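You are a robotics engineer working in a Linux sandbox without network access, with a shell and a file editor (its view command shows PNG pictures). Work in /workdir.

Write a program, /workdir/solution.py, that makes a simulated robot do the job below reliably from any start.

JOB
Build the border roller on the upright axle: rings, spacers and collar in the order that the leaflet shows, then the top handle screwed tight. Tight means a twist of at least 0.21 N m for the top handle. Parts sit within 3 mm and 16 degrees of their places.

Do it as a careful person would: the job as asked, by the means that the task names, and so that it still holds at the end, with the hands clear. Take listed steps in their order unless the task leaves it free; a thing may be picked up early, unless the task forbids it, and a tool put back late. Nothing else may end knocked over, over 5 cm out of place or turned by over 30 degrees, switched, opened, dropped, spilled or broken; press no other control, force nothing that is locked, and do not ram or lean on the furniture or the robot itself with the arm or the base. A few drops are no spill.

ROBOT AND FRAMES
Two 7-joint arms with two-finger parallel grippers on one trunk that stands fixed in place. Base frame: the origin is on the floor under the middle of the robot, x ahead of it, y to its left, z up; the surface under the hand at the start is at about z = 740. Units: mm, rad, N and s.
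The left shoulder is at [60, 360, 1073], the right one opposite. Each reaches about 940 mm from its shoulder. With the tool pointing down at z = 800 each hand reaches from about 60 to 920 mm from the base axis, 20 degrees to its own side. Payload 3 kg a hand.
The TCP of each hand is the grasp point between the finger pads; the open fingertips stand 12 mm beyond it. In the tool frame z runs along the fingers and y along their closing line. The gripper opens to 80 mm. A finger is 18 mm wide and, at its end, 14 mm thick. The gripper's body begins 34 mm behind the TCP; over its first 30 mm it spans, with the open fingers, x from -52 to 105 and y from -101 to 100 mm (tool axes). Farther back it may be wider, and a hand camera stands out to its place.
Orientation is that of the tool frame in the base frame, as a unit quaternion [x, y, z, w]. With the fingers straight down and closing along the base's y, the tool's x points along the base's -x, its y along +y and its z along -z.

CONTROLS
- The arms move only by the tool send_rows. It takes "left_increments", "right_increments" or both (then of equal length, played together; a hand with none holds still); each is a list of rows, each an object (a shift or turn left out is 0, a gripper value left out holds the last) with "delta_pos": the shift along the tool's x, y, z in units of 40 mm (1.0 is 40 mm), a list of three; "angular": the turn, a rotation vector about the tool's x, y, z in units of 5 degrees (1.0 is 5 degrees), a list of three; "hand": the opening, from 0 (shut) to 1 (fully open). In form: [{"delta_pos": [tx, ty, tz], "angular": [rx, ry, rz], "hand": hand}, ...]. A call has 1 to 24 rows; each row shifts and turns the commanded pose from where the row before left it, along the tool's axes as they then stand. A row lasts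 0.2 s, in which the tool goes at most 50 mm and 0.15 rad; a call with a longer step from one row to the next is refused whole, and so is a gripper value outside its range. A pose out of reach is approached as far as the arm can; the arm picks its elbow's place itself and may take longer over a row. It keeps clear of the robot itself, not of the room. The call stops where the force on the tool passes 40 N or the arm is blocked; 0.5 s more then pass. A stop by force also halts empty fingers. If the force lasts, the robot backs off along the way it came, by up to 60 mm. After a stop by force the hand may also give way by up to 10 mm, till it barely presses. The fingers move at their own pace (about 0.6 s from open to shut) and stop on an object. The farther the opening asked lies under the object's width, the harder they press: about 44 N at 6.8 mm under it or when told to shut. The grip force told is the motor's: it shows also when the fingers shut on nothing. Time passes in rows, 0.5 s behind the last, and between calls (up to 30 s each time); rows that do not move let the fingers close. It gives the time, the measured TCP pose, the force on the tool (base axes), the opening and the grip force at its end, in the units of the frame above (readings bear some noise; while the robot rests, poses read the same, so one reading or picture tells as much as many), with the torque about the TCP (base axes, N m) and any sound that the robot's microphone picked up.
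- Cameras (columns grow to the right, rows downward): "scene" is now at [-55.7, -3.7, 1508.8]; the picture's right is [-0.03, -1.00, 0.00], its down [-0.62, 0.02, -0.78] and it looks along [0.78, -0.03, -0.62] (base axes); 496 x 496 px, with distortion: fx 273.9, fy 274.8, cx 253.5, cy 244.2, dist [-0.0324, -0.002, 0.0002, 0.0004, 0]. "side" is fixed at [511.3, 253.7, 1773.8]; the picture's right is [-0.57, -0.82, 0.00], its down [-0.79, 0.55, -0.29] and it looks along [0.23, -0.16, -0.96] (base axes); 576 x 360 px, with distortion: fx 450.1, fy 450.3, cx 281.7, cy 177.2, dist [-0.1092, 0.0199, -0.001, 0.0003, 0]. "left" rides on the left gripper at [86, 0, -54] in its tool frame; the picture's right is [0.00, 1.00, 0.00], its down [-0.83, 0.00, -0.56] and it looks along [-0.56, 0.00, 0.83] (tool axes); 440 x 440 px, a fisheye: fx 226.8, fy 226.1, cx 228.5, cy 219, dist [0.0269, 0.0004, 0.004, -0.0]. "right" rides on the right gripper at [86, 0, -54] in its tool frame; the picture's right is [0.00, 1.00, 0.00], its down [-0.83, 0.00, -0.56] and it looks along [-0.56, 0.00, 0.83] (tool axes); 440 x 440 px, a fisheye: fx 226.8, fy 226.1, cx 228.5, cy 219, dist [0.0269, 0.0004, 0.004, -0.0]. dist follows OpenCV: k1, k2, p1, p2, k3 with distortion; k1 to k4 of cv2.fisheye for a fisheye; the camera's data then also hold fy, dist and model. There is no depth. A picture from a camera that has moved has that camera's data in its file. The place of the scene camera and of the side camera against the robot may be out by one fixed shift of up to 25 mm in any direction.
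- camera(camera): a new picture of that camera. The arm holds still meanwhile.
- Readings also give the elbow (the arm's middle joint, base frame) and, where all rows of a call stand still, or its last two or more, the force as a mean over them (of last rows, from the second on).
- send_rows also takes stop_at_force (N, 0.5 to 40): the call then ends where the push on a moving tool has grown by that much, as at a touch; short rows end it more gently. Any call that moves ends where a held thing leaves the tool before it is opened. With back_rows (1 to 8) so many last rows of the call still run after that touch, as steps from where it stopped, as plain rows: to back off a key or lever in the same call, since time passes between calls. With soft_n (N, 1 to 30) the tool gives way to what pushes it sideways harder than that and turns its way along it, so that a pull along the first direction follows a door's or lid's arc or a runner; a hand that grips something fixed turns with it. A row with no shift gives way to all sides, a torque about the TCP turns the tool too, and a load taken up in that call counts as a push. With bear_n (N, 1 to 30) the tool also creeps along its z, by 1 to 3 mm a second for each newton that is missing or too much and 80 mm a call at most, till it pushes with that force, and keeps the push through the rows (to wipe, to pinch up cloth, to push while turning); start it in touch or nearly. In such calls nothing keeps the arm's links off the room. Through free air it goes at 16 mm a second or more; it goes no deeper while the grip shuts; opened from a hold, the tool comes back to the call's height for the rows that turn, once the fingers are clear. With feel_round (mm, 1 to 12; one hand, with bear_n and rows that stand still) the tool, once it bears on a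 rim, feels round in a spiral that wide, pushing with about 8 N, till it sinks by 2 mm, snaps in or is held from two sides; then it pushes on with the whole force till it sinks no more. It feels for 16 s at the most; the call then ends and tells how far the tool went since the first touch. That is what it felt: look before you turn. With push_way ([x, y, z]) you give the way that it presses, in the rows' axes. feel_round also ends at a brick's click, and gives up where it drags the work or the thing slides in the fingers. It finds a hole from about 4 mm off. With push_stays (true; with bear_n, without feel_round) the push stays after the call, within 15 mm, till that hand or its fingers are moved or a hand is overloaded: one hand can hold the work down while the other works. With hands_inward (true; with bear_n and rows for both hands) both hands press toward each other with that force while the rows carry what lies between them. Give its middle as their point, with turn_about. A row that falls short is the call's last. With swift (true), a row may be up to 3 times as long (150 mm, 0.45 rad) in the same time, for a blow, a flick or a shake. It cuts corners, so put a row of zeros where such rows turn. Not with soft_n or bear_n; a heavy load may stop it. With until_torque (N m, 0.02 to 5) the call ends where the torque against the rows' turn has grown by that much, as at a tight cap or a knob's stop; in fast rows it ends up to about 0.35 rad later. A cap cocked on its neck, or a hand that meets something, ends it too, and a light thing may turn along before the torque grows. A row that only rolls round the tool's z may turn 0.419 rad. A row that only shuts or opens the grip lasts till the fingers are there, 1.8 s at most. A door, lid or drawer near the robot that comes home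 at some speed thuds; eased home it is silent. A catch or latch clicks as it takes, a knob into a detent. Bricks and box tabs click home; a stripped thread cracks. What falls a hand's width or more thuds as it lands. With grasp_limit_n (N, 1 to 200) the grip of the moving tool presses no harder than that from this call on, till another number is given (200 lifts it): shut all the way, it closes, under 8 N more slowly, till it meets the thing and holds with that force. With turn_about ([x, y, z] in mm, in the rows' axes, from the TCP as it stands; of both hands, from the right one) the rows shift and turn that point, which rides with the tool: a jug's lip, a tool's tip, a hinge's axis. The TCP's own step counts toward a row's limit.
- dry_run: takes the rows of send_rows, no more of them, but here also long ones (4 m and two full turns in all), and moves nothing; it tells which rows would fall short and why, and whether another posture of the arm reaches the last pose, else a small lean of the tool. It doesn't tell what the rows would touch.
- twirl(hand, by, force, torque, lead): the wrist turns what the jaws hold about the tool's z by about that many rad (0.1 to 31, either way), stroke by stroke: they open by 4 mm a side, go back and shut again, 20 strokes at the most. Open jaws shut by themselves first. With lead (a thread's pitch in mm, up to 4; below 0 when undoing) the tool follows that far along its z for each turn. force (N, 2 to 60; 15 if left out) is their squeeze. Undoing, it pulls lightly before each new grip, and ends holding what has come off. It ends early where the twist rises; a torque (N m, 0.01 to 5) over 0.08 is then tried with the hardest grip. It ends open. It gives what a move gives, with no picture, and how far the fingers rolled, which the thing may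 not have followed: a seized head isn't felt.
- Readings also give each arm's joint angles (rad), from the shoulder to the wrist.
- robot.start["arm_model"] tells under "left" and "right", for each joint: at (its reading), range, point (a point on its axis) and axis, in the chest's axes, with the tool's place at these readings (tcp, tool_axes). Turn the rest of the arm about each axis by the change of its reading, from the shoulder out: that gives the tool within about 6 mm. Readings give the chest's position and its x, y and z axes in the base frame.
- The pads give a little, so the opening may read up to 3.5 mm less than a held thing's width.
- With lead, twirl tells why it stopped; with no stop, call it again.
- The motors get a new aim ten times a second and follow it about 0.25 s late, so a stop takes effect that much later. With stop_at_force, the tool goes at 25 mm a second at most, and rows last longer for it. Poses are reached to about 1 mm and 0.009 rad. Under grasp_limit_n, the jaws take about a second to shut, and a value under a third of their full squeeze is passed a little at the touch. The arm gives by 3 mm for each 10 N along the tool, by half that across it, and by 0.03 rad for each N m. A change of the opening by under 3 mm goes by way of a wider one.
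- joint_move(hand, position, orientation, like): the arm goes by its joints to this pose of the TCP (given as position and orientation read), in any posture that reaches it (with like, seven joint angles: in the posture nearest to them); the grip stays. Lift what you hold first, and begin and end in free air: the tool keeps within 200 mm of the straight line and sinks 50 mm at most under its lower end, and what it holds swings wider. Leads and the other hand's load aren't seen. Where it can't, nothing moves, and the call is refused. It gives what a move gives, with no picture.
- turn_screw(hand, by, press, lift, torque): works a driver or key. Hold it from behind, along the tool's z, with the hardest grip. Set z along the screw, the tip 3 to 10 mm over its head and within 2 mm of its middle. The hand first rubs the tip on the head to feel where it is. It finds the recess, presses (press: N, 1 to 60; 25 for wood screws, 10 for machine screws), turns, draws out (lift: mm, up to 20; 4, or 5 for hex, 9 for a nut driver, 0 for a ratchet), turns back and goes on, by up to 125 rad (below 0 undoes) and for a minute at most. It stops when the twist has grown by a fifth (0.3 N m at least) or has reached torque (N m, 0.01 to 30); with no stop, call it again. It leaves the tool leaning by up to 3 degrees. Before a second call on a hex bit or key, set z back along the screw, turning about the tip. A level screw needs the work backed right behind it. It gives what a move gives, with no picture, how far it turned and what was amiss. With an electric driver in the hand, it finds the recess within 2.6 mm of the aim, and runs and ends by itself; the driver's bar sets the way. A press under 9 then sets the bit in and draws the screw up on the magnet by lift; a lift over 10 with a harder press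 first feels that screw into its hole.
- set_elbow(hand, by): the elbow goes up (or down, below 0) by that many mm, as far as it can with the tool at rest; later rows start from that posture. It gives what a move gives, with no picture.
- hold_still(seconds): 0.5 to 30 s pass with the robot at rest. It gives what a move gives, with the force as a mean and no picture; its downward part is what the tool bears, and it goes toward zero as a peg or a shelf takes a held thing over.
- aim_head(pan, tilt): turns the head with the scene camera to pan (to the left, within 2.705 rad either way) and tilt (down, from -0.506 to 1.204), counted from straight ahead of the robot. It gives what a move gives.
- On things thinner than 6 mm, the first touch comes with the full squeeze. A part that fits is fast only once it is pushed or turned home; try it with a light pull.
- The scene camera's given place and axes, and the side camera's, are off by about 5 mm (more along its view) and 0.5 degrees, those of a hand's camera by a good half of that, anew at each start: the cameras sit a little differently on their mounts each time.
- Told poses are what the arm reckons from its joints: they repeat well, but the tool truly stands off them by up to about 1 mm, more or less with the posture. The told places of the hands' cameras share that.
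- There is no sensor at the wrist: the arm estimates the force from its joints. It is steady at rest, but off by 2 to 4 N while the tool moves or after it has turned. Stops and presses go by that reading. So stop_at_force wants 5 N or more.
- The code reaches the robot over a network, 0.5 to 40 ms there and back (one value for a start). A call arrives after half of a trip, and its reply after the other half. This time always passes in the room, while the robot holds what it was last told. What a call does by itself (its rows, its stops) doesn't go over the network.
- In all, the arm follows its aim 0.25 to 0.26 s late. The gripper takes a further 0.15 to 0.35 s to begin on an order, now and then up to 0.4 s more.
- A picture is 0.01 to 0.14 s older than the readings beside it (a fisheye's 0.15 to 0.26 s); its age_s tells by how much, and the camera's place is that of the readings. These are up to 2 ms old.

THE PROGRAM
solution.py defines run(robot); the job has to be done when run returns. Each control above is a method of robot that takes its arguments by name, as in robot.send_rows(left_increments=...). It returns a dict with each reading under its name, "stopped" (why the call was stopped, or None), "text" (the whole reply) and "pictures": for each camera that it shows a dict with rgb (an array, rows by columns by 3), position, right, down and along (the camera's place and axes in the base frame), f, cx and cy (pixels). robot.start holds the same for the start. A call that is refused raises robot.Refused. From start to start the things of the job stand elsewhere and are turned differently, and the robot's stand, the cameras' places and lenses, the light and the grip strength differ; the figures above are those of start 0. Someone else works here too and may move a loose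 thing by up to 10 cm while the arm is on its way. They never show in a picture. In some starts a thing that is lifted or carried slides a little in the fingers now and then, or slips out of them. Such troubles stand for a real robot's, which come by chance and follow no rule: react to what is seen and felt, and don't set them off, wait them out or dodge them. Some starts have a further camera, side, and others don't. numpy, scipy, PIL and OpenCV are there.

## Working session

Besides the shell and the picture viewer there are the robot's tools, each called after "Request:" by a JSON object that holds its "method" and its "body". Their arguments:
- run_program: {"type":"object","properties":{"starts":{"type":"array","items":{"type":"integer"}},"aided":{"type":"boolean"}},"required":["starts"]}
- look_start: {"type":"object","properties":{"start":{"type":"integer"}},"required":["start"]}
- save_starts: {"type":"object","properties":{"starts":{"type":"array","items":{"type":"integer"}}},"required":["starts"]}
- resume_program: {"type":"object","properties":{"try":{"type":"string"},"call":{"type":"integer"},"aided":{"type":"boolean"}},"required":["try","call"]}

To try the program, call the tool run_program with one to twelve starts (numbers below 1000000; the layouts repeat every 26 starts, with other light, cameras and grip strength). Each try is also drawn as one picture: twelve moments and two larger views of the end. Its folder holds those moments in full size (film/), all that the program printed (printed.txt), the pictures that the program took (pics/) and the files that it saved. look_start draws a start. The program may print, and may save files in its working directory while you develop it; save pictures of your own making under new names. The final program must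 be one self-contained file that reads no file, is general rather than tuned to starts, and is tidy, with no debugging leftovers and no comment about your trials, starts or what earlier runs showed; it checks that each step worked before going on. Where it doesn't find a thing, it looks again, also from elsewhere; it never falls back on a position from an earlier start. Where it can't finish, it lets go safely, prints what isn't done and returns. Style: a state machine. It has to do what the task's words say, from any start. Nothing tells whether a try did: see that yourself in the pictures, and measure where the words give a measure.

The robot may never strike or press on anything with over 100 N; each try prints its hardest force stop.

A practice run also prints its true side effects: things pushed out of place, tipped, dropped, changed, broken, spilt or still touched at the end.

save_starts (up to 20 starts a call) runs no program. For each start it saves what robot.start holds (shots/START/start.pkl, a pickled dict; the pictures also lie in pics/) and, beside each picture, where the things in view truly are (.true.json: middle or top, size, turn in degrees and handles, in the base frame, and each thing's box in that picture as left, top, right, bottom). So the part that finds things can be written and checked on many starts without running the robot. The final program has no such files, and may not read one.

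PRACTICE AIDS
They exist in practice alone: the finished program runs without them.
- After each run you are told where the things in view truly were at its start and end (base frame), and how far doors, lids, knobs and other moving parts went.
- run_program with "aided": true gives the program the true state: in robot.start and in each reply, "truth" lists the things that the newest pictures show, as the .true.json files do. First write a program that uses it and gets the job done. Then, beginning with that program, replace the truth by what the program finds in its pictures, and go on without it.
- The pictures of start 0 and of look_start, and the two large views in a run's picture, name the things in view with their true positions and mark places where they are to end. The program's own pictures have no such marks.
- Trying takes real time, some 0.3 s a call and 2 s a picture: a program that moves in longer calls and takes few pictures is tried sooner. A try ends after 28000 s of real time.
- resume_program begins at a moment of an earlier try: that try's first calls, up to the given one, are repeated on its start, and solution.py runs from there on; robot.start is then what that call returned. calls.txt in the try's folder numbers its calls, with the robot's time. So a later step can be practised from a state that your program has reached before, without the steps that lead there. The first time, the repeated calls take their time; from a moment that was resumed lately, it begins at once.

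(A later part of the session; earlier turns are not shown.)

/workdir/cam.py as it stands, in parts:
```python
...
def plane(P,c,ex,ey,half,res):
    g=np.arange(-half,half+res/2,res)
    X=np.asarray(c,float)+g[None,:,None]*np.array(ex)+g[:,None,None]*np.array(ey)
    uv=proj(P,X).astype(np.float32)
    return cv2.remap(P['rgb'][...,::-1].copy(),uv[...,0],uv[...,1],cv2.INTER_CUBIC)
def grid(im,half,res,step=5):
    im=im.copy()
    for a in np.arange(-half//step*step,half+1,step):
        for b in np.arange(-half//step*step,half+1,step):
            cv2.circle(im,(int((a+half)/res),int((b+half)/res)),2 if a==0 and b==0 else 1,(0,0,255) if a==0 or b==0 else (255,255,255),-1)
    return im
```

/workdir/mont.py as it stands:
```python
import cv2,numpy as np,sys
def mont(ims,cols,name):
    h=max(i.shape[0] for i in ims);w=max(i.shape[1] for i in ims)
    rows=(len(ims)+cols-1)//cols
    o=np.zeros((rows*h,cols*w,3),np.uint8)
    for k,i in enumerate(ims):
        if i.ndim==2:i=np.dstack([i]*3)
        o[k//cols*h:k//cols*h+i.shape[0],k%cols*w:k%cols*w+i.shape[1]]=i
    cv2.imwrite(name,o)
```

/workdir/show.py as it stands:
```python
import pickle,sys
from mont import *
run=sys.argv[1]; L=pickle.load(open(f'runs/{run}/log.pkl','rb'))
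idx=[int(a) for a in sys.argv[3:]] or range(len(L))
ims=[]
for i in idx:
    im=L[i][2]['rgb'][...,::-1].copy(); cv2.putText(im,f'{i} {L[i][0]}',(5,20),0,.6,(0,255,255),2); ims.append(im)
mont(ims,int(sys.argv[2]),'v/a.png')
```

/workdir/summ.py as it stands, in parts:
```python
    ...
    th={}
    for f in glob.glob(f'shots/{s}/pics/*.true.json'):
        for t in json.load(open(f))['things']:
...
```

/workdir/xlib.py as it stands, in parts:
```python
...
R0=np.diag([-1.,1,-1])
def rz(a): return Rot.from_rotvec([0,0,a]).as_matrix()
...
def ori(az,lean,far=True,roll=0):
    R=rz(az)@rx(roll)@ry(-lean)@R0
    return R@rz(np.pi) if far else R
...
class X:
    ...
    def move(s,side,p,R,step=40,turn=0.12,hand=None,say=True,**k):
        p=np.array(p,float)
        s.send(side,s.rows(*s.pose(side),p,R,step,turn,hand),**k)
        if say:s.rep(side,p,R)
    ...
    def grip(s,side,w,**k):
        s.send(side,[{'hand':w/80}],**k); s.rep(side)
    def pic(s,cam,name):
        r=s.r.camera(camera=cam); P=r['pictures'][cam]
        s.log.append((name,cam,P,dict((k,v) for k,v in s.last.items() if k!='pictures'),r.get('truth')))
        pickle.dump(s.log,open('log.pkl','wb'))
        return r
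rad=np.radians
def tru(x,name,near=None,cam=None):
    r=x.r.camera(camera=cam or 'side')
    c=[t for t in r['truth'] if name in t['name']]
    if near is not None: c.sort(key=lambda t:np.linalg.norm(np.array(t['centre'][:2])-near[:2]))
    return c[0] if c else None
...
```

Request:
{"method": "run_program", "body": {"starts": [0], "aided": true}}

```text
start 0: the program ran to its end; ended at 45 s after 37 calls; force stops 0; side effects: none; picture: runs/006_start0/film.png
truly, at the start (base frame, mm): line pattern ring middle [823.0, 273.0, 746.0], turned -66.0 degrees; short spacer middle [829.0, -298.0, 744.0], turned -77.0 degrees; wave pattern ring middle [722.0, -189.0, 746.0], turned -90.0 degrees; long spacer middle [659.0, 377.0, 747.0], turned -71.0 degrees; dot pattern ring middle [900.0, -145.0, 746.0], turned -9.0 degrees; long spacer middle [794.0, -131.0, 747.0], turned -43.0 degrees; diamond pattern ring middle [656.0, 135.0, 746.0], turned 40.0 degrees; short spacer middle [849.0, 66.0, 744.0], turned 54.0 degrees; bar pattern ring middle [706.0, 228.0, 746.0], turned 20.0 degrees; brass collar middle [611.0, -358.0, 744.0], turned 76.0 degrees; top handle middle [800.0, -351.0, 773.0], turned 101.0 degrees; roller axle middle [777.0, 10.0, 845.0], turned -90.0 degrees
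truly, at the end (base frame, mm): line pattern ring middle [823.0, 273.0, 746.0], turned -66.0 degrees; short spacer middle [829.0, -298.0, 744.0], turned -77.0 degrees; wave pattern ring middle [777.0, 10.0, 822.0], turned -89.0 degrees; long spacer middle [659.0, 377.0, 747.0], turned -71.0 degrees; dot pattern ring middle [900.0, -145.0, 746.0], turned -9.0 degrees; long spacer middle [794.0, -131.0, 747.0], turned -43.0 degrees; diamond pattern ring middle [656.0, 135.0, 746.0], turned 40.0 degrees; short spacer middle [849.0, 66.0, 744.0], turned 54.0 degrees; bar pattern ring middle [706.0, 228.0, 746.0], turned 20.0 degrees; brass collar middle [611.0, -358.0, 744.0], turned 76.0 degrees; top handle middle [800.0, -351.0, 773.0], turned 101.0 degrees; roller axle middle [777.0, 10.0, 845.0], turned -90.0 degrees; border roller leaflet middle [1068.0, 143.0, 873.0], turned -108.0 degrees
719, 0.096, 1.464, -0.264, 0.457, -2.826]
t33.6 right [779.4  10.7 954.1] err [ 0.71  0.08 -0.9 ] [-0.06 -0.03  0.25] F [0.0, -0.1, -0.5] T [-0.04, -0.09, 0.11] w 48.7 44.0 q [0.426, 0.735, 0.061, 1.473, -0.232, 0.424, -2.848]
t34.6 right [777.8  10.6 948.9] err [-0.89 -0.02 -0.1 ] [-0.06 -0.03  0.25] F [-0.1, -0.4, 0.5] T [0.07, 0.03, 0.03] w 48.7 44.2 q [0.428, 0.738, 0.059, 1.48, -0.237, 0.412, -2.843]
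t35.5 right [779.1  10.7 943. ] err [0.41 0.08 0.  ] [-0.05  0.   -0.23] F [-0.5, 0.8, -0.6] T [-0.1, -0.1, -0.25] w 48.7 44.6 q [0.433, 0.75, 0.052, 1.475, -0.241, 0.407, -2.829]
t36.7 right [778.9  10.8 936.7] err [ 0.21  0.18 -0.3 ] [-0.05  0.   -0.23] F [0.1, -0.8, 1.3] T [0.03, 0.18, 0.23] w 48.7 44.1 q [0.433, 0.759, 0.051, 1.475, -0.244, 0.398, -2.826]
t37.6 right [779.   10.4 931.2] err [ 0.31 -0.22  0.2 ] [-0.06 -0.03  0.25] F [-1.2, 1.2, -1.0] T [0.08, -0.11, -0.17] w 48.7 44.3 q [0.428, 0.77, 0.056, 1.475, -0.246, 0.387, -2.834]
t38.7 right [778.1  10.6 923.1] err [-0.59 -0.02  0.1 ] [ 0.41  0.08 -0.22] F [0.0, -0.9, -0.1] T [0.12, 0.04, 0.11] w 48.7 43.4 q [0.429, 0.78, 0.054, 1.48, -0.246, 0.368, -2.82]
t39.9 right [778.5  10.4 915.5] err [-0.19 -0.22  0.5 ] [-0.21  0.08 -0.15] F [0.9, 0.3, -0.1] T [0.01, 0.0, -0.01] w 48.7 43.7 q [0.435, 0.792, 0.045, 1.473, -0.257, 0.367, -2.815]
t41.0 right [778.9  10.5 907. ] err [ 0.21 -0.12  0.  ] [-0.24  0.05  0.45] F [-0.5, -0.3, -0.6] T [-0.04, 0.15, -0.03] w 48.7 43.8 q [0.429, 0.81, 0.051, 1.468, -0.258, 0.356, -2.824]
t42.2 right [779.   10.6 898.8] err [ 0.31 -0.02 -0.2 ] [ 0.3  -0.08 -0.13] F [-0.1, -0.1, 0.4] T [0.04, -0.12, -0.09] w 48.7 44.2 q [0.431, 0.824, 0.047, 1.468, -0.258, 0.337, -2.81]
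t43.4 right [779.   10.6 898.8]  F [-0.2, 0.0, 0.3] T [0.02, -0.07, -0.03] w 65.7 0.0 q [0.431, 0.824, 0.047, 1.468, -0.26, 0.335, -2.81]
6.9]
right joints allow a turn about the tool's z of: [5.585, -1.222]
chest position: [0.0, 0.0, 1072.9]
chest axes: [[1.0, 0.0, 0.0], [0.0, 1.0, 0.0], [0.0, 0.0, 1.0]]
head pan, tilt: [-0.033, 0.672]
[{'name': 'wave pattern ring', 'centre': [778.0, 11.0, 822.0], 'size': [50.0, 50.0, 12.0], 'yaw': -89.0, 'tilt': 1, 'foot_top_z': [816.0, 829.0]}, {'name': 'roller axle', 'centre': [778.0, 11.0, 845.0], 'size': [38.0, 38.0, 203.0], 'yaw': -90.0, 'tilt': 1, 'foot_top_z': [744.0, 947.0]}]
t44.6 right [ 778.3   10.3 1002.9] err [-0.39 -0.32 -0.1 ] [-0.3  -0.07 -0.16] F [-0.2, -0.5, -0.4] T [0.02, -0.16, 0.03] w 65.7 0.0 q [0.398, 0.665, 0.101, 1.459, -0.255, 0.511, -2.838]
```

```bash
cd /workdir; head -12 runs/006_start0/printed.txt | cut -c1-250; python3 show.py 006_start0 4 0 2 4 5 6 7 8 9
```

```text
t25.1 right [ 723.1 -189.2  755.9] err [-0.59 -0.81  0.01] [ 0.04 -0.24  0.02] F [-0.2, 0.2, 0.5] T [-0.14, -0.01, -0.04] w 67.9 0.0 q [0.15, 0.85, 0.094, 1.932, -0.04, -0.161, -3.259]
t26.8 right [ 723.  -189.2  755.8]  F [0.4, 0.1, 0.6] T [-0.14, 0.07, 0.07] w 48.7 43.9 q [0.148, 0.85, 0.094, 1.932, -0.04, -0.161, -3.257]
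t27.8 right [ 723.7 -188.   805. ] err [ 0.01  0.39 -0.89] [0.09 0.11 0.07] F [-0.9, 0.6, -1.1] T [-0.06, -0.12, -0.12] w 48.7 44.1 q [0.136, 0.728, 0.108, 1.986, -0.063, -0.087, -3.231]
t29.5 right [ 723.7 -188.5 1006.1] err [ 0.01 -0.11  0.21] [ 0.11 -0.    0.06] F [-0.3, 0.7, -1.1] T [-0.04, -0.15, -0.1] w 48.7 44.9 q [-0.014, 0.314, 0.269, 2.037, -0.059, 0.281, -3.218]
{'name': 'wave pattern ring', 'centre': [722.0, -189.0, 746.0], 'size': [50.0, 50.0, 12.0], 'yaw': -90.0, 'tilt': 0, 'foot_top_z': [740.0, 752.0]} 0.3490658503988659
t31.3 right [778.7  10.3 983.7] err [ 0.01 -0.32  0.7 ] [-0.04 -0.25 -0.11] F [-0.9, 0.3, -1.1] T [-0.14, -0.15, 0.01] w 48.7 44.2 q [0.403, 0.691, 0.093, 1.468, -0.262, 0.473, -2.827]
t32.1 right [779.4  10.6 967.2] err [ 0.71 -0.02  0.2 ] [ 0.02  0.24 -0.19] F [-0.7, 0.1, -0.6] T [-0.2, -0.07, -0.02] w 48.7 43.9 q [0.4, 0.719, 0.096, 1.464, -0.264, 0.457, -2.826]
t33.6 right [779.4  10.7 954.1] err [ 0.71  0.08 -0.9 ] [-0.06 -0.03  0.25] F [0.0, -0.1, -0.5] T [-0.04, -0.09, 0.11] w 48.7 44.0 q [0.426, 0.735, 0.061, 1.473, -0.232, 0.424, -2.848]
t34.6 right [777.8  10.6 948.9] err [-0.89 -0.02 -0.1 ] [-0.06 -0.03  0.25] F [-0.1, -0.4, 0.5] T [0.07, 0.03, 0.03] w 48.7 44.2 q [0.428, 0.738, 0.059, 1.48, -0.237, 0.412, -2.843]
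t35.5 right [779.1  10.7 943. ] err [0.41 0.08 0.  ] [-0.05  0.   -0.23] F [-0.5, 0.8, -0.6] T [-0.1, -0.1, -0.25] w 48.7 44.6 q [0.433, 0.75, 0.052, 1.475, -0.241, 0.407, -2.829]
t36.7 right [778.9  10.8 936.7] err [ 0.21  0.18 -0.3 ] [-0.05  0.   -0.23] F [0.1, -0.8, 1.3] T [0.03, 0.18, 0.23] w 48.7 44.1 q [0.433, 0.759, 0.051, 1.475, -0.244, 0.398, -2.826]
t37.6 right [779.   10.4 931.2] err [ 0.31 -0.22  0.2 ] [-0.06 -0.03  0.25] F [-1.2, 1.2, -1.0] T [0.08, -0.11, -0.17] w 48.7 44.3 q [0.428, 0.77, 0.056, 1.475, -0.246, 0.387, -2.834]
```

View /workdir/v/a.png

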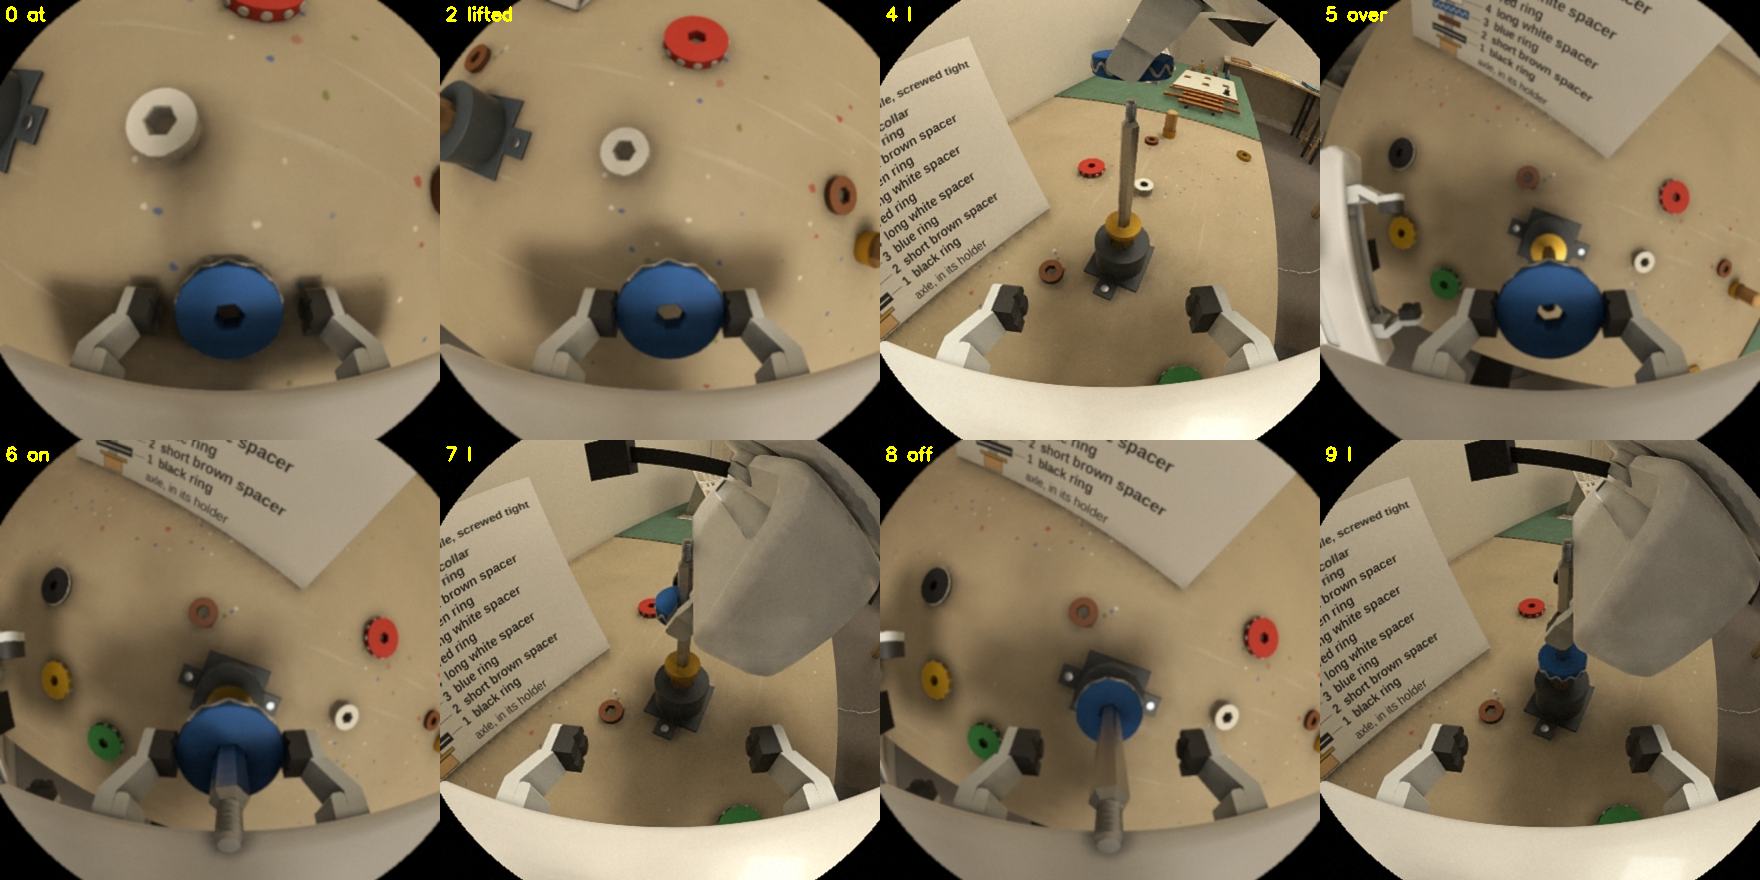

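```bash
cd /workdir; cat > e3.py <<'E'
def run(robot):
    x=X(robot)
    side='right'
    x.move('left',[450,450,1050],R0,say=False)
    robot.aim_head(pan=-0.2,tilt=0.5)
    c=np.array([-55.,0,1505]); p=np.array([480,-110,1150.])
    d=(p+[0,0,80]-c); d/=np.linalg.norm(d)
    z=np.array([0,0,-1.]); z-=d*(z@d); z/=np.linalg.norm(z)
    R=np.column_stack([np.cross(-d,z),-d,z])
    x.move(side,p,R,hand=0); x.pic('scene','side')
    x.move(side,p,R@rz(-np.pi/2),hand=1); x.pic('scene','back')
    x.move('right',[600,-300,1050],rz(np.pi*0.999)@R0)
    th=rad(15); az=rad(11); R=ori(az,th)
    t=np.array([800,-351,790.])
    x.move(side,t+[0,0,120],R,hand=50/80,say=False)
    while True:
        x.move(side,t+[0,0,45],R,say=False); robot.hold_still(seconds=1)
        T=tru(x,'handle',t,side)
        if np.linalg.norm(np.array(T['centre'][:2])-t[:2])<1.5: break
        t[:2]=T['centre'][:2]; az=rad((T['yaw']-90+30)%60-30); R=ori(az,th); print('moved',T)
    x.move(side,t,R,step=4,stop_at_force=6); x.pic(side,'at')
    x.grip(side,0); x.pic(side,'held')
    x.move(side,t+[0,0,250],R);x.pic(side,'held')
    a=np.array([777,10,947+50.]); az=rad(27-60); R=ori(az,th)
    x.move(side,a+[0,0,30],R);x.pic(side,'over')
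    x.move(side,a+[0,0,4],R);x.pic(side,'over')
    x.move(side,a-[0,0,12],R,step=1,stop_at_force=5);x.pic(side,'over')
    print(tru(x,'handle',t,side))
E
cat xlib.py e3.py > solution.py
```

```text
(no output)
```

Request:
{"method": "run_program", "body": {"starts": [0], "aided": true}}

```text
start 0: the program ran to its end; ended at 30 s after 24 calls; force stops 0; side effects: rr handle is still touched; picture: runs/007_start0/film.png
truly, at the start (base frame, mm): line pattern ring middle [823.0, 273.0, 746.0], turned -66.0 degrees; short spacer middle [829.0, -298.0, 744.0], turned -77.0 degrees; wave pattern ring middle [722.0, -189.0, 746.0], turned -90.0 degrees; long spacer middle [659.0, 377.0, 747.0], turned -71.0 degrees; dot pattern ring middle [900.0, -145.0, 746.0], turned -9.0 degrees; long spacer middle [794.0, -131.0, 747.0], turned -43.0 degrees; diamond pattern ring middle [656.0, 135.0, 746.0], turned 40.0 degrees; short spacer middle [849.0, 66.0, 744.0], turned 54.0 degrees; bar pattern ring middle [706.0, 228.0, 746.0], turned 20.0 degrees; brass collar middle [611.0, -358.0, 744.0], turned 76.0 degrees; top handle middle [800.0, -351.0, 773.0], turned 101.0 degrees; roller axle middle [777.0, 10.0, 845.0], turned -90.0 degrees
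truly, at the end (base frame, mm): line pattern ring middle [823.0, 273.0, 746.0], turned -66.0 degrees; short spacer middle [829.0, -298.0, 744.0], turned -77.0 degrees; wave pattern ring middle [722.0, -189.0, 746.0], turned -90.0 degrees; long spacer middle [659.0, 377.0, 747.0], turned -71.0 degrees; dot pattern ring middle [900.0, -145.0, 746.0], turned -9.0 degrees; long spacer middle [794.0, -131.0, 747.0], turned -43.0 degrees; diamond pattern ring middle [656.0, 135.0, 746.0], turned 40.0 degrees; short spacer middle [849.0, 66.0, 744.0], turned 54.0 degrees; bar pattern ring middle [706.0, 228.0, 746.0], turned 20.0 degrees; brass collar middle [611.0, -358.0, 744.0], turned 76.0 degrees; top handle middle [777.0, 10.0, 971.0], turned 57.0 degrees; roller axle middle [777.0, 10.0, 845.0], turned -90.0 degrees; border roller leaflet middle [1068.0, 143.0, 873.0], turned -108.0 degrees
t5.8 right [ 479.6 -109.7 1150.3] err [-0.4  0.3  0.3] [-0.09 -0.09  0.04] F [2.5, 3.2, -2.0] T [-0.03, 0.34, -0.02] w 0.0 34.2 q [0.335, 0.014, 0.087, 1.819, 0.265, 1.691, -0.965]
t9.2 right [ 479.6 -109.7 1149.9] err [-0.4  0.3 -0.1] [-0.03  0.01  0.06] F [1.0, 7.6, -6.1] T [-0.33, 0.51, 0.17] w 80.0 0.0 q [0.319, 0.014, 0.103, 1.82, 0.267, 1.689, -2.538]
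t11.2 right [ 599.3 -300.6 1049.6] err [-0.7 -0.6 -0.4] [0.11 0.23 0.18] F [-0.3, 8.2, -3.9] T [-0.47, 0.16, -0.06] w 80.0 0.0 q [0.159, 0.009, -0.049, 2.115, 0.002, 1.021, -3.033]
t18.7 right [ 799.5 -350.9  790.2] err [-0.5  0.1  0.2] [-0.16 -0.25  0.08] F [0.3, -1.4, 0.1] T [0.08, -0.02, 0.13] w 49.9 0.1 q [-0.017, 0.871, 0.031, 1.588, 0.059, 0.422, -3.388]
t20.4 right [ 799.5 -350.9  790.5]  F [0.7, -1.7, 0.4] T [0.06, 0.04, 0.19] w 23.6 43.7 q [-0.017, 0.871, 0.031, 1.588, 0.059, 0.422, -3.388]
t22.5 right [ 800.2 -352.5 1039.4] err [ 0.2 -1.5 -0.6] [ 0.18  0.37 -0.33] F [1.2, -1.1, -1.1] T [0.07, 0.22, 0.15] w 23.6 44.9 q [-0.033, 0.494, 0.042, 1.532, 0.04, 0.864, -3.348]
t25.3 right [ 776.3   10.3 1027.1] err [-0.7  0.3  0.1] [0.06 0.02 0.56] F [-0.1, -1.1, -1.0] T [0.06, 0.08, 0.08] w 23.6 44.2 q [0.572, 0.92, -0.091, 0.819, -0.164, 1.286, -2.016]
t26.1 right [ 777.4   10.  1002.4] err [0.4 0.  1.4] [ 0.16 -0.06 -0.41] F [1.5, -1.3, 0.6] T [0.07, 0.18, 0.16] w 23.6 44.9 q [0.572, 0.925, -0.091, 0.871, -0.169, 1.23, -1.99]
STOP stopped in row 18 (right hand): the force on the tool changed by as much as was asked; the commanded pose now lies on the row's line, as far along as the tool got
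t30.3 right [776.5   9.9 988.1] err [-0.5 -0.1  3.1] [-0.05  0.02 -0.41] F [-1.4, 0.4, 0.1] T [0.0, -0.08, -0.01] w 23.6 43.7 q [0.574, 0.925, -0.091, 0.908, -0.175, 1.199, -1.981]
{'name': 'top handle', 'centre': [777.0, 10.0, 971.0], 'size': [32.0, 32.0, 66.0], 'yaw': 57.0, 'tilt': 0, 'foot_top_z': [938.0, 1004.0]}
```

```bash
cd /workdir; head -4 runs/007_start0/printed.txt | cut -c1-250; python3 - <<'E'
import pickle
from cam import *; from mont import *
from scipy.spatial.transform import Rotation as Rot
L=pickle.load(open('runs/007_start0/log.pkl','rb'))
o=[]
for i,ax in ((0,0),(1,1)):
    p=np.array(L[i][3]['right_position']);R=Rot.from_quat(L[i][3]['right_orientation']).as_matrix()
    o.append(grid(plane(L[i][2],p-100*R[:,2],R[:,ax],R[:,2],200,0.46),200,0.46,20))
mont(o,2,'v/b.png')
E
python3 show.py 007_start0 4 2 4 5 7
```

```text
t5.8 right [ 479.6 -109.7 1150.3] err [-0.4  0.3  0.3] [-0.09 -0.09  0.04] F [2.5, 3.2, -2.0] T [-0.03, 0.34, -0.02] w 0.0 34.2 q [0.335, 0.014, 0.087, 1.819, 0.265, 1.691, -0.965]
t9.2 right [ 479.6 -109.7 1149.9] err [-0.4  0.3 -0.1] [-0.03  0.01  0.06] F [1.0, 7.6, -6.1] T [-0.33, 0.51, 0.17] w 80.0 0.0 q [0.319, 0.014, 0.103, 1.82, 0.267, 1.689, -2.538]
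t11.2 right [ 599.3 -300.6 1049.6] err [-0.7 -0.6 -0.4] [0.11 0.23 0.18] F [-0.3, 8.2, -3.9] T [-0.47, 0.16, -0.06] w 80.0 0.0 q [0.159, 0.009, -0.049, 2.115, 0.002, 1.021, -3.033]
t18.7 right [ 799.5 -350.9  790.2] err [-0.5  0.1  0.2] [-0.16 -0.25  0.08] F [0.3, -1.4, 0.1] T [0.08, -0.02, 0.13] w 49.9 0.1 q [-0.017, 0.871, 0.031, 1.588, 0.059, 0.422, -3.388]
```

View /workdir/v/b.png

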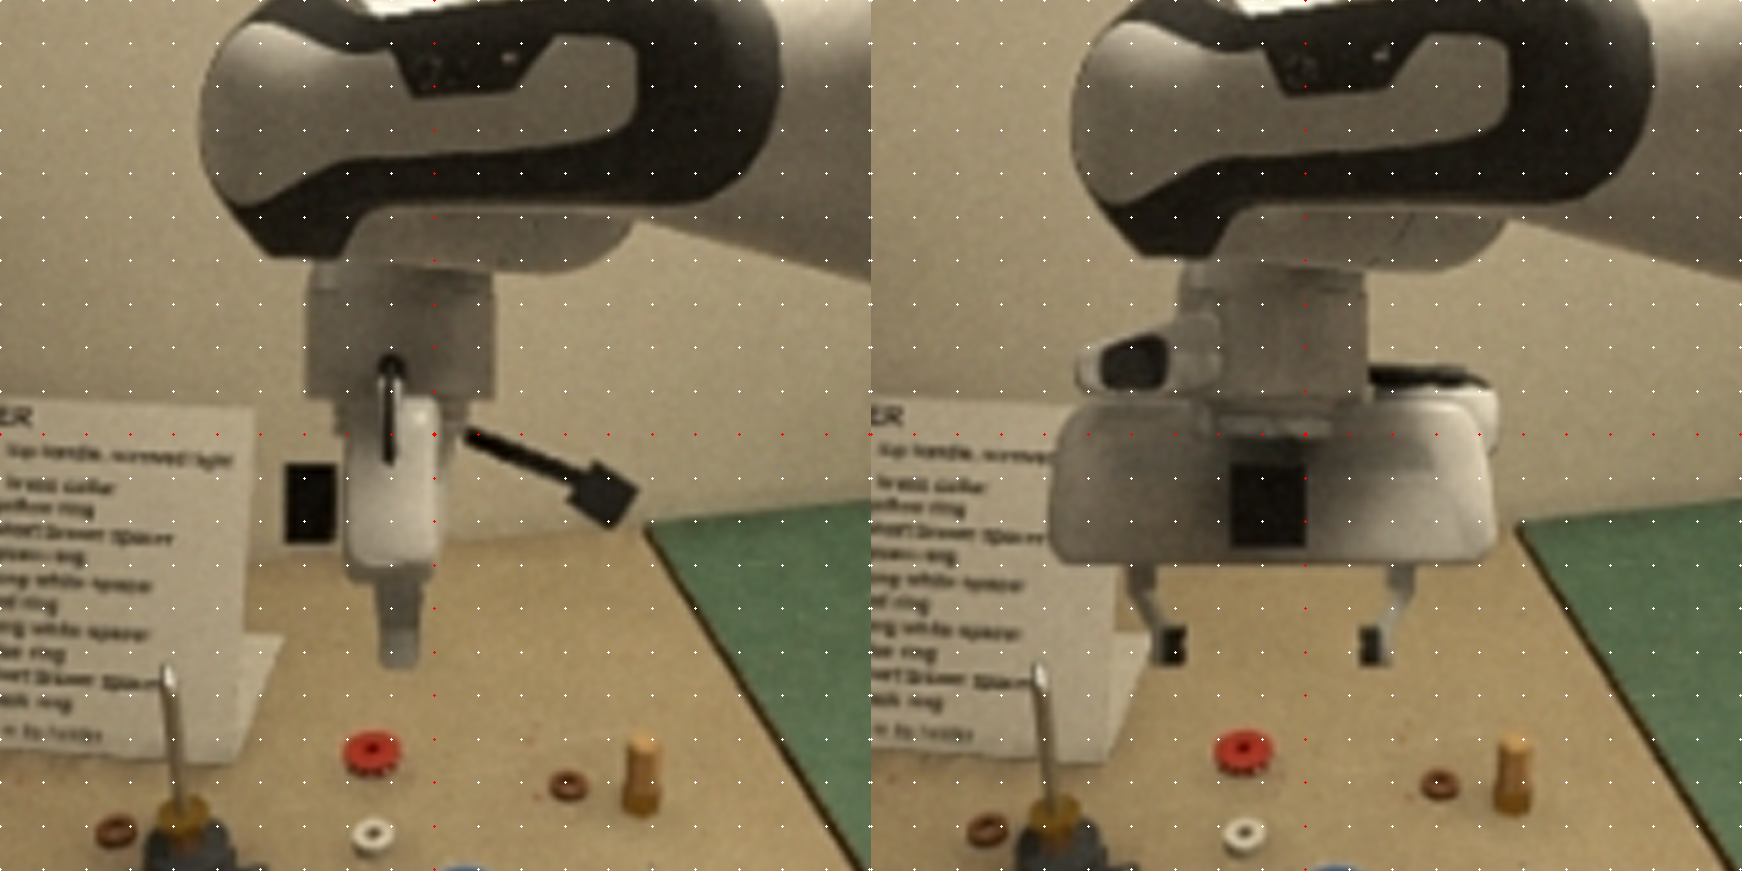

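View /workdir/v/a.png

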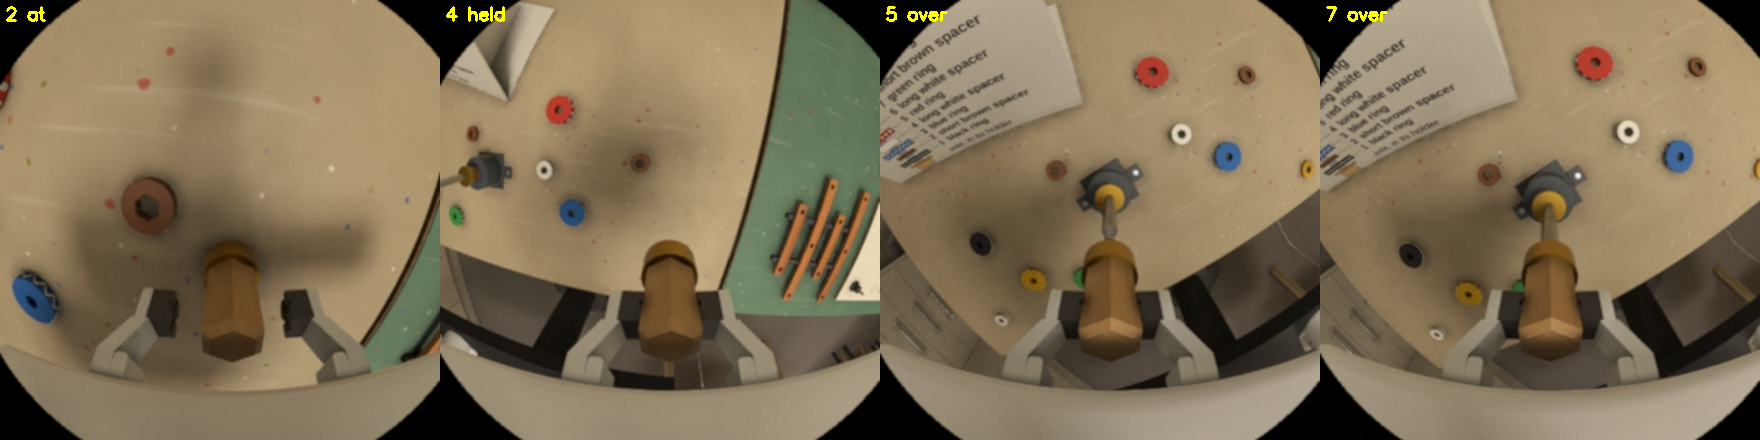

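```bash
cd /workdir; mkdir -p src
cat > src/b_geom.py <<'E'
# ---------------------------------------------------------------- reach and clearance

def rot_z(angle):
    c, s = np.cos(angle), np.sin(angle)
    return np.array([[c, -s, 0.0], [s, c, 0.0], [0.0, 0.0, 1.0]])


def heading_vector(heading):
    return np.array([np.cos(heading), np.sin(heading), 0.0])


def wrap(angle, period=2 * np.pi):
    return (angle + period / 2) % period - period / 2


def tool_axes(heading, lean):
    """Tool axes (columns) with the camera towards `heading` and the fingers leaning that way."""
    c, s = np.cos(lean), np.sin(lean)
    return rot_z(heading) @ np.array([[c, 0.0, s], [0.0, -1.0, 0.0], [s, 0.0, -c]])


def bearing(side, point):
    """Direction of a point as seen from the shoulder."""
    return np.arctan2(point[1] - SHOULDER[side][1], point[0] - SHOULDER[side][0])


def posture(side, point, heading, lean):
    """The easiest arm posture for a pose as (strain, wrist, elbow), or None if there is none.

    Headings are not wrapped: they count the turns of the last joint.
    """
    axes, mirror = tool_axes(heading, lean), MIRROR[side]
    roll = mirror * (heading - bearing(side, point)) - np.pi + np.linspace(-1.5, 1.5, 61)
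    link = np.cos(roll)[:, None] * axes[:, 0] + mirror * np.sin(roll)[:, None] * axes[:, 1]
    wrist = point - WRIST_BACK * axes[:, 2] + WRIST_ASIDE * link
    span = np.linalg.norm(wrist - SHOULDER[side], axis=1)
    along = (wrist - SHOULDER[side]) / span[:, None]
    fold = np.arccos(np.clip((FOREARM ** 2 + span ** 2 - UPPER_ARM ** 2) / (2 * FOREARM * span), -1, 1))
    ahead, aside = along @ axes[:, 2], -(along * link).sum(1)
    ratio = np.cos(fold + FOREARM_SKEW) / np.hypot(ahead, aside)
    pitch = np.arctan2(aside, ahead) - np.arccos(np.clip(ratio, -1, 1))
    forearm = np.cos(pitch)[:, None] * axes[:, 2] - np.sin(pitch)[:, None] * link
    outward = along * (forearm * along).sum(1)[:, None] - forearm
    outward /= np.linalg.norm(outward, axis=1)[:, None] + 1e-9
    swivel = np.arccos(np.clip(outward[:, 2] / np.hypot(along[:, 0], along[:, 1]), -1, 1))
    slack = UPPER_ARM + FOREARM - span
    fits = ((ratio < 1) & (slack > 0) & (swivel < 1.0) & (pitch > PITCH_LIMIT)
            & (roll > ROLL_LIMITS[0]) & (roll < ROLL_LIMITS[1]))
    if not fits.any():
        return None
    strain = (4 * swivel ** 2 + 3 * np.exp(-np.maximum(slack, 0) / 10) + 2 * np.exp((PITCH_LIMIT - pitch) / 0.15)
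              + 2 * np.exp((ROLL_LIMITS[0] - roll) / 0.15) + 2 * np.exp((roll - ROLL_LIMITS[1]) / 0.15))
    k = np.argmin(np.where(fits, strain, np.inf))
    elbow = wrist[k] + FOREARM * (np.sin(fold[k]) * outward[k] - np.cos(fold[k]) * along[k])
    return strain[k], wrist[k], elbow


def box_skin(xs, ys, zs, step=10.0):
    """Points on the faces of a box."""
    ticks = [np.linspace(a, b, int(np.ceil((b - a) / step)) + 1) for a, b in (xs, ys, zs)]
    points = np.stack(np.meshgrid(*ticks), -1).reshape(-1, 3)
    return points[((points == points.min(0)) | (points == points.max(0))).any(1)]


def hand_skin():
    """Points on the hand without its fingers, in the tool frame."""
    flange = [(45 * np.cos(a), 45 * np.sin(a), z)
              for a in np.arange(0, 6.28, 0.3) for z in np.arange(-240, -100, 20)]
    return np.vstack([box_skin((-21, 21), (-101, 101), (-60, -34)),
                      box_skin((-27, 27), (-101, 101), (-110, -60), 14),
                      box_skin((-18, 18), (-105, 105), (-150, -110), 20),
                      box_skin((-52, -28), (-18, 18), (-82, -45)),
                      box_skin((76, 110), (-16, 16), (-85, -50)),
                      box_skin((28, 76), (-8, 8), (-100, -70)), flange])


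def finger_skin(opening):
    """Points on both fingers, in the tool frame."""
    inner = opening / 2
    finger = np.vstack([box_skin((-9, 9), (inner, inner + 14), (-8, 12), 6),
                        box_skin((-10, 10), (inner + 8, inner + 27), (-34, -12), 8)])
    return np.vstack([finger, finger * [1, -1, 1]])


HAND_SKIN = hand_skin()


class Obstacles:
    """Upright posts (x, y, radius, top) and the leaflet, each with all the room below it."""

    def __init__(self, posts, leaflet):
        self.posts, self.leaflet = np.array(posts, float), leaflet

    def gap(self, points):
        """How far each point is from the nearest obstacle."""
        aside = np.hypot(points[:, None, 0] - self.posts[:, 0], points[:, None, 1] - self.posts[:, 1])
        aside, above = aside - self.posts[:, 2], points[:, None, 2] - self.posts[:, 3]
        gaps = np.where((aside > 0) & (above > 0), np.hypot(aside, above), np.maximum(aside, above)).min(1)
        return gaps if self.leaflet is None else np.minimum(gaps, self.leaflet.gap(points))

    def clearance(self, point, axes, opening, wrist, elbow):
        """The least room round the fingers, and round the hand and forearm."""
        fingers = self.gap(point + finger_skin(opening) @ axes.T).min()
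        skin = point + HAND_SKIN @ axes.T
        limb = wrist + np.linspace(0, 0.8, 9)[:, None] * (elbow - wrist)
        across = np.cross(elbow - wrist, [0, 0, 1.0])
        across *= 55 / np.linalg.norm(across)
        arm = self.gap(np.vstack([limb - across, limb, limb + across])).min() - 65
        return fingers, min(self.gap(skin).min(), skin[:, 2].min() - TABLE_Z, arm)
E
cat > src/a_head.py <<'E'
import cv2
import numpy as np
from scipy.spatial.transform import Rotation

TABLE_Z = 740.0
SHOULDER = {'left': np.array([60.0, 360.0, 1073.0]), 'right': np.array([60.0, -360.0, 1073.0])}
MIRROR = {'left': 1.0, 'right': -1.0}
UPPER_ARM, FOREARM, FOREARM_SKEW = 326.6, 392.8, 0.2116
WRIST_BACK, WRIST_ASIDE = 207.0, 88.0
PITCH_LIMIT, ROLL_LIMITS = -0.55, (-3.62, 2.05)

E
cat > tplan.py <<'E'
exec(open('src/a_head.py').read()+open('src/b_geom.py').read())
import json,glob,time
def layout(s):
    th={}
    for f in glob.glob(f'shots/{s}/pics/*.true.json'):
        for t in json.load(open(f))['things']: th[(t['name'],tuple(t['centre']))]=t
    return [t for t in th.values() if 'axle' not in t['name'] and 'leaflet' not in t['name']]
print(posture('right',np.array([723.1,-189.2,755.9]),np.radians(20),np.radians(30)))
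for s in range(26):
    T=layout(s); out=[]
    for t in T:
        posts=[(o['centre'][0],o['centre'][1],o['size'][0]/2,o['foot_top_z'][1]) for o in T if o is not t]
        posts+=[(777,10,33,792),(777,10,26,880),(777,10,8,947),(777,10,46,748),(777,50,12,750),(777,-30,12,750)]
        ob=Obstacles(posts,None); best=None; t0=time.time()
        for side in SHOULDER:
            c=np.array(t['centre'],float)
            if np.hypot(*(c-SHOULDER[side])[:2])>890: continue
            for rel in np.radians(np.arange(-60,330,6)):
                h=bearing(side,c)+MIRROR[side]*rel
                for l in np.radians([10,15,20,25,30,35,40,45]):
                    g=c+(9*np.cos(l)-12*np.sin(l))*heading_vector(h); g[2]=741+9*np.sin(l)+12*np.cos(l)
                    if 'handle' in t['name']: g[2]=790
                    P=posture(side,g,h,l)
                    if P is None: continue
                    f,b=ob.clearance(g,tool_axes(h,l),t['size'][0]+14,P[1],P[2])
                    if f<2 or b<4: continue
                    cost=P[0]+3*np.exp(-(f-2)/4)+3*np.exp(-(b-4)/6)+((np.degrees(l)-30)/15)**2+(2 if rel>2 else 0)
                    if best is None or cost<best[0]: best=(round(cost,1),side,round(np.degrees(rel)),round(np.degrees(l)),round(P[0],1),round(f),round(b))
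        if best is None or best[0]>2: out.append(f"{t['name']} {t['centre'][:2]} {best}".replace('np.float64',''))
    print(s,' | '.join(out))
E
python3 tplan.py
```

```text
(np.float64(0.10816053349416224), array([ 597.75803453, -302.19698367,  904.60801382]), array([ 355.35449687, -341.5448451 , 1211.17629429]))
0 short spacer [849.0, 66.0] ((5.8), 'left', 306, 45, (1.3), 8, 11)
1 
2 
3 
4 dot pattern ring [911.0, -119.0] ((3.1), 'right', 6, 40, (2.3), 76, 17) | short spacer [887.0, 101.0] ((4.8), 'left', 24, 30, (2.6), 63, 6)
5 
6 
7 
8 long spacer [882.0, -90.0] ((4.0), 'right', -12, 35, (1.5), 48, 5)
9 
10 
11 
12 
13 
14 
15 long spacer [859.0, -65.0] ((4.9), 'right', 312, 40, (1.8), 26, 13)
16 long spacer [861.0, -83.0] ((3.6), 'right', 318, 40, (0.9), 40, 17)
17 
18 
19 
20 short spacer [819.0, 105.0] ((2.4), 'left', 306, 30, (0.2), 19, 23)
21 
22 
23 
24 long spacer [887.0, -73.0] ((7.6), 'right', 324, 45, (3.0), 46, 8)
25 long spacer [791.0, -84.0] ((2.9), 'right', 66, 10, (0.2), 16, 12)
```

```bash
cd /workdir; cat > aided1.py <<'E'
import pickle
np.set_printoptions(precision=1,suppress=True,linewidth=200)
rad=np.radians
LOG=[]
class Arm:
    def __init__(s,robot,side):
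        s.robot,s.side=robot,side; s.reading=robot.start; s.heading=MIRROR[side]*np.pi; s.sync()
        q7=s.reading[side+'_joint angles'][6]
        s.heading+=2*np.pi*np.round((bearing(side,s.point)+MIRROR[side]*(q7+np.pi)-s.heading)/(2*np.pi))
    def measured(s):
        return np.array(s.reading[s.side+'_position']),Rotation.from_quat(s.reading[s.side+'_orientation']).as_matrix()
    def sync(s):
        s.point,s.axes=s.measured()
        h=np.arctan2(s.axes[0,1],-s.axes[1,1]); s.heading+=wrap(h-s.heading)
        s.lean=np.arctan2(s.axes[2,0],-s.axes[2,2])
    @property
    def width(s): return s.reading[s.side+'_gripper_width']
    def say(s,tag=''):
        p,R=s.measured(); r=s.reading; k=s.side
        print(f"t{r['time_s']} {tag} {k} {p} err {p-s.point} {np.degrees(Rotation.from_matrix(R@s.axes.T).as_rotvec())} F{r[k+'_force']} T{r[k+'_wrist_torque']} w{s.width} q{np.round(r[k+'_joint angles'],2).tolist()}", r['stopped'] or '', [(a,b) for a,b in r.items() if 'sound' in a or 'hear' in a] or '')
    def go(s,point=None,heading=None,lean=None,opening=None,step=30,turn=0.12,tag='',**opt):
        point=s.point if point is None else np.array(point,float)
        heading=s.heading if heading is None else heading; lean=s.lean if lean is None else lean
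        n=int(max(1,np.ceil(np.linalg.norm(point-s.point)/step),np.ceil(np.hypot(heading-s.heading,lean-s.lean)/turn)))
        way=[(s.point+(point-s.point)*f,s.heading+(heading-s.heading)*f,s.lean+(lean-s.lean)*f) for f in np.arange(1,n+1)/n]
        for i in range(0,n,24):
            rows=[]
            for p,h,l in way[i:i+24]:
                R=tool_axes(h,l)
                row={'delta_pos':(s.axes.T@(p-s.point)/40).tolist(),'angular':(Rotation.from_matrix(s.axes.T@R).as_rotvec()/rad(5)).tolist()}
                if opening is not None: row['hand']=opening/80
                rows.append(row); s.point,s.heading,s.lean,s.axes=p,h,l,R
            s.reading=s.robot.send_rows(**{s.side+'_increments':rows},**opt); s.say(tag)
            if s.reading['stopped'] or np.linalg.norm(s.measured()[0]-s.point)>4:
                s.sync(); return False
        return True
    def grip(s,w,**opt):
        s.reading=s.robot.send_rows(**{s.side+'_increments':[{'hand':w/80}]},**opt); s.say('grip')
    def look(s,tag,part=None):
        r=s.robot.camera(camera=s.side); P=r['pictures'][s.side]
        LOG.append((tag,s.side,P,{k:v for k,v in s.reading.items() if k not in('pictures','text')},r.get('truth'),part))
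        for t in r['truth']:
            c=[o for o in WORLD if o['name']==t['name']]
            if not c: WORLD.append(t); continue
            o=min(c,key=lambda o:np.linalg.norm(np.array(o['centre'])-t['centre']))
            d=np.linalg.norm(np.array(o['centre'])-t['centre'])
            if 'spacer' in t['name'] and len(c)<2 and d>120: WORLD.append(t); continue
            if part is not None and part['name']==t['name'] and 'spacer' in t['name'] and tag in('lifted','over'):
                if np.linalg.norm(t['centre']-s.point)<30: part.update(t)
                continue
            if d>1.5 and t['centre'][2]<780 and tag not in('lifted',): print('MOVED',t['name'],o['centre'],t['centre'],t['tilt'])
            o.update(t)
        return r
WORLD=[]
class Leaf:
    def __init__(s,t):
        s.n=heading_vector(rad(t['yaw']+90)); s.c=np.array([*t['centre'][:2],740.])-96*s.n
    def gap(s,P):
        d=P-s.c; a=d@s.n; l=np.abs(d@np.cross(s.n,[0,0,1]))-210
        return np.maximum(np.maximum(l,d[:,2]-265),d[:,2]*0.452-a*0.892)
def gpoint(c,h,l,handle):
    if handle: return np.array([c[0],c[1],790.])
    g=c+(9*np.cos(l)-12*np.sin(l))*heading_vector(h); g[2]=741+9*np.sin(l)+12*np.cos(l); return g
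def plan(t,top):
    T=[o for o in WORLD if o is not t and 'axle' not in o['name'] and 'leaf' not in o['name'] and o['centre'][2]<790]
    posts=[(o['centre'][0],o['centre'][1],o['size'][0]/2,o['foot_top_z'][1]) for o in T]
    posts+=[(777,10,33,792),(777,10,26,top),(777,10,8,947),(777,10,46,748),(777,50,12,750),(777,-30,12,750)]
    lf=[o for o in WORLD if 'leaf' in o['name']]
    ob=Obstacles(posts,Leaf(lf[0]) if lf else None); best=None; c=np.array(t['centre'],float); hd='handle' in t['name']
    for side in SHOULDER:
        if np.hypot(*(c-SHOULDER[side])[:2])>890: continue
        for rel in (np.radians(np.arange(-60,330,6)) if not hd else MIRROR[side]*(rad(t['yaw']-90)-bearing(side,c))%rad(60)+rad(60)*np.arange(-1,6)):
            h=bearing(side,c)+MIRROR[side]*rel
            for l in np.radians([10,15,20,25,30,35,40,45]):
                g=gpoint(c,h,l,hd); P=posture(side,g,h,l)
                if P is None: continue
                cost=P[0]+((np.degrees(l)-(20 if hd else 30))/15)**2+(2 if rel>2 else 0)
                if best and cost>best[0]: continue
                f,b=ob.clearance(g,tool_axes(h,l),t['size'][0]+14,P[1],P[2])
                if f<2 or b<4: continue
                cost+=3*np.exp(-(f-2)/4)+3*np.exp(-(b-4)/6)
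                if best is None or cost<best[0]: best=(cost,side,h,l,np.degrees(rel),f,b)
    return best
def travel(A,p,h,l,**k):
    m=MIRROR[A.side]; r0=m*(A.heading-bearing(A.side,A.point)); r1=m*(h-bearing(A.side,p))
    if max(r0,r1)>rad(100) and abs(r0-r1)>rad(60):
        st=np.array([620,m*250,1030.]); b=bearing(A.side,st)
        A.go(st,b+m*np.clip(r0,rad(-10),rad(280)),0); A.go(st,b+m*np.clip(r1,rad(-10),rad(280)),0,turn=0.14)
    return A.go(p,h,l,**k)
def park(A): travel(A,np.array([600,MIRROR[A.side]*380,1040.]),0,rad(30))
def run(robot):
    try: job(robot)
    finally: pickle.dump(LOG,open('log.pkl','wb'))
def job(robot):
    arms={k:Arm(robot,k) for k in SHOULDER}
    for k,A in arms.items():
        m=MIRROR[k]; A.look('start')
        travel(A,np.array([620,m*330,1030.]),0,rad(30)); A.look('survey')
        A.go([790,m*330,1000],0,rad(35)); A.look('survey')
        A.go([720,m*120,1020],-m*rad(10),rad(50)); A.look('survey')
        a=np.array([777,10,975.]); A.go(a+[0,0,30],bearing(k,a),rad(30)); A.go(a); A.look('axle')
        A.go(a+[0,0,10],bearing(k,a)+m*rad(50),rad(25)); A.look('axle')
        park(A)
    top=816; last=None
    for name in ['line','short','wave','long','dot','long','diamond','short','bar','collar','handle']:
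        C=[o for o in WORLD if name in o['name'] and o['centre'][2]<790 and 'leaf' not in o['name'] and not o.get('done')]
        t=max(C,key=lambda o:(plan(o,top) or [0])[0]); hd=name=='handle'
        for attempt in range(4):
            pl=plan(t,top); print('PLAN',name,t['centre'],pl and (pl[1],np.array([pl[0],np.degrees(pl[3]),*pl[4:]])))
            if pl is None: return
            _,side,h,l=pl[:4]; A=arms[side]
            if last and last is not A: park(last)
            last=A; c=np.array(t['centre'],float); g=gpoint(c,h,l,hd)
            A.go([*A.point[:2],max(A.point[2],995)])
            travel(A,np.array([g[0],g[1],995]),h,l,opening=t['size'][0]+14)
            A.go(g+[0,0,70]); A.look('hover',t)
            if np.linalg.norm(c-t['centre'])>1.5: continue
            A.go(g+[0,0,20],step=5,stop_at_force=7); A.look('near',t)
            if np.linalg.norm(c-t['centre'])>1.5: continue
            ok=A.go(g,step=3,stop_at_force=7); A.look('at',t)
            if np.linalg.norm(c-t['centre'])>1.5 or not ok: continue
            A.grip(0); A.go(g+[0,0,30],step=10); A.look('lifted',t); print('HELD',t['centre'],t['yaw'],t['tilt'])
            A.go([g[0],g[1],1030 if hd else 995])
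            a=np.array([777,10,0.]); b=bearing(side,a)+MIRROR[side]*rad(12)
            h2=b+wrap(h+rad(-90-t['yaw'])-b,rad(60))
            if hd: h2=bearing(side,a)+rad(20)
            off=rot_z(h2-h)@(g-[c[0],c[1],740]); a=a+off
            travel(A,a+[0,0,980],h2,l)
            A.go(a+[0,0,953],step=10); A.look('over',t); print('OVER',t['centre'],t['yaw'],t['tilt'])
            if A.width<10: print('LOST'); A.go(a+[0,0,990],opening=70); A.look('lost'); continue
            a[:2]+=np.array([777,10])-t['centre'][:2] if np.abs(np.array([777,10])-t['centre'][:2]).max()>1.5 else 0
            if hd:
                A.go(a+[0,0,935],step=1,stop_at_force=5,tag='seat'); A.look('seat',t); return
            end=max(top+1,906-off[2])
            ok=A.go(a+[0,0,end],step=3,stop_at_force=7,tag='down'); A.look('down',t)
            A.grip(t['size'][0]+14); A.go(a+[0,0,960]); A.look('after',t); print('END',t['centre'],t['yaw'],t['tilt'])
            t['done']=True; top+=t['size'][2]
            break
E
cat src/a_head.py src/b_geom.py aided1.py > solution.py
```

```text
(no output)
```

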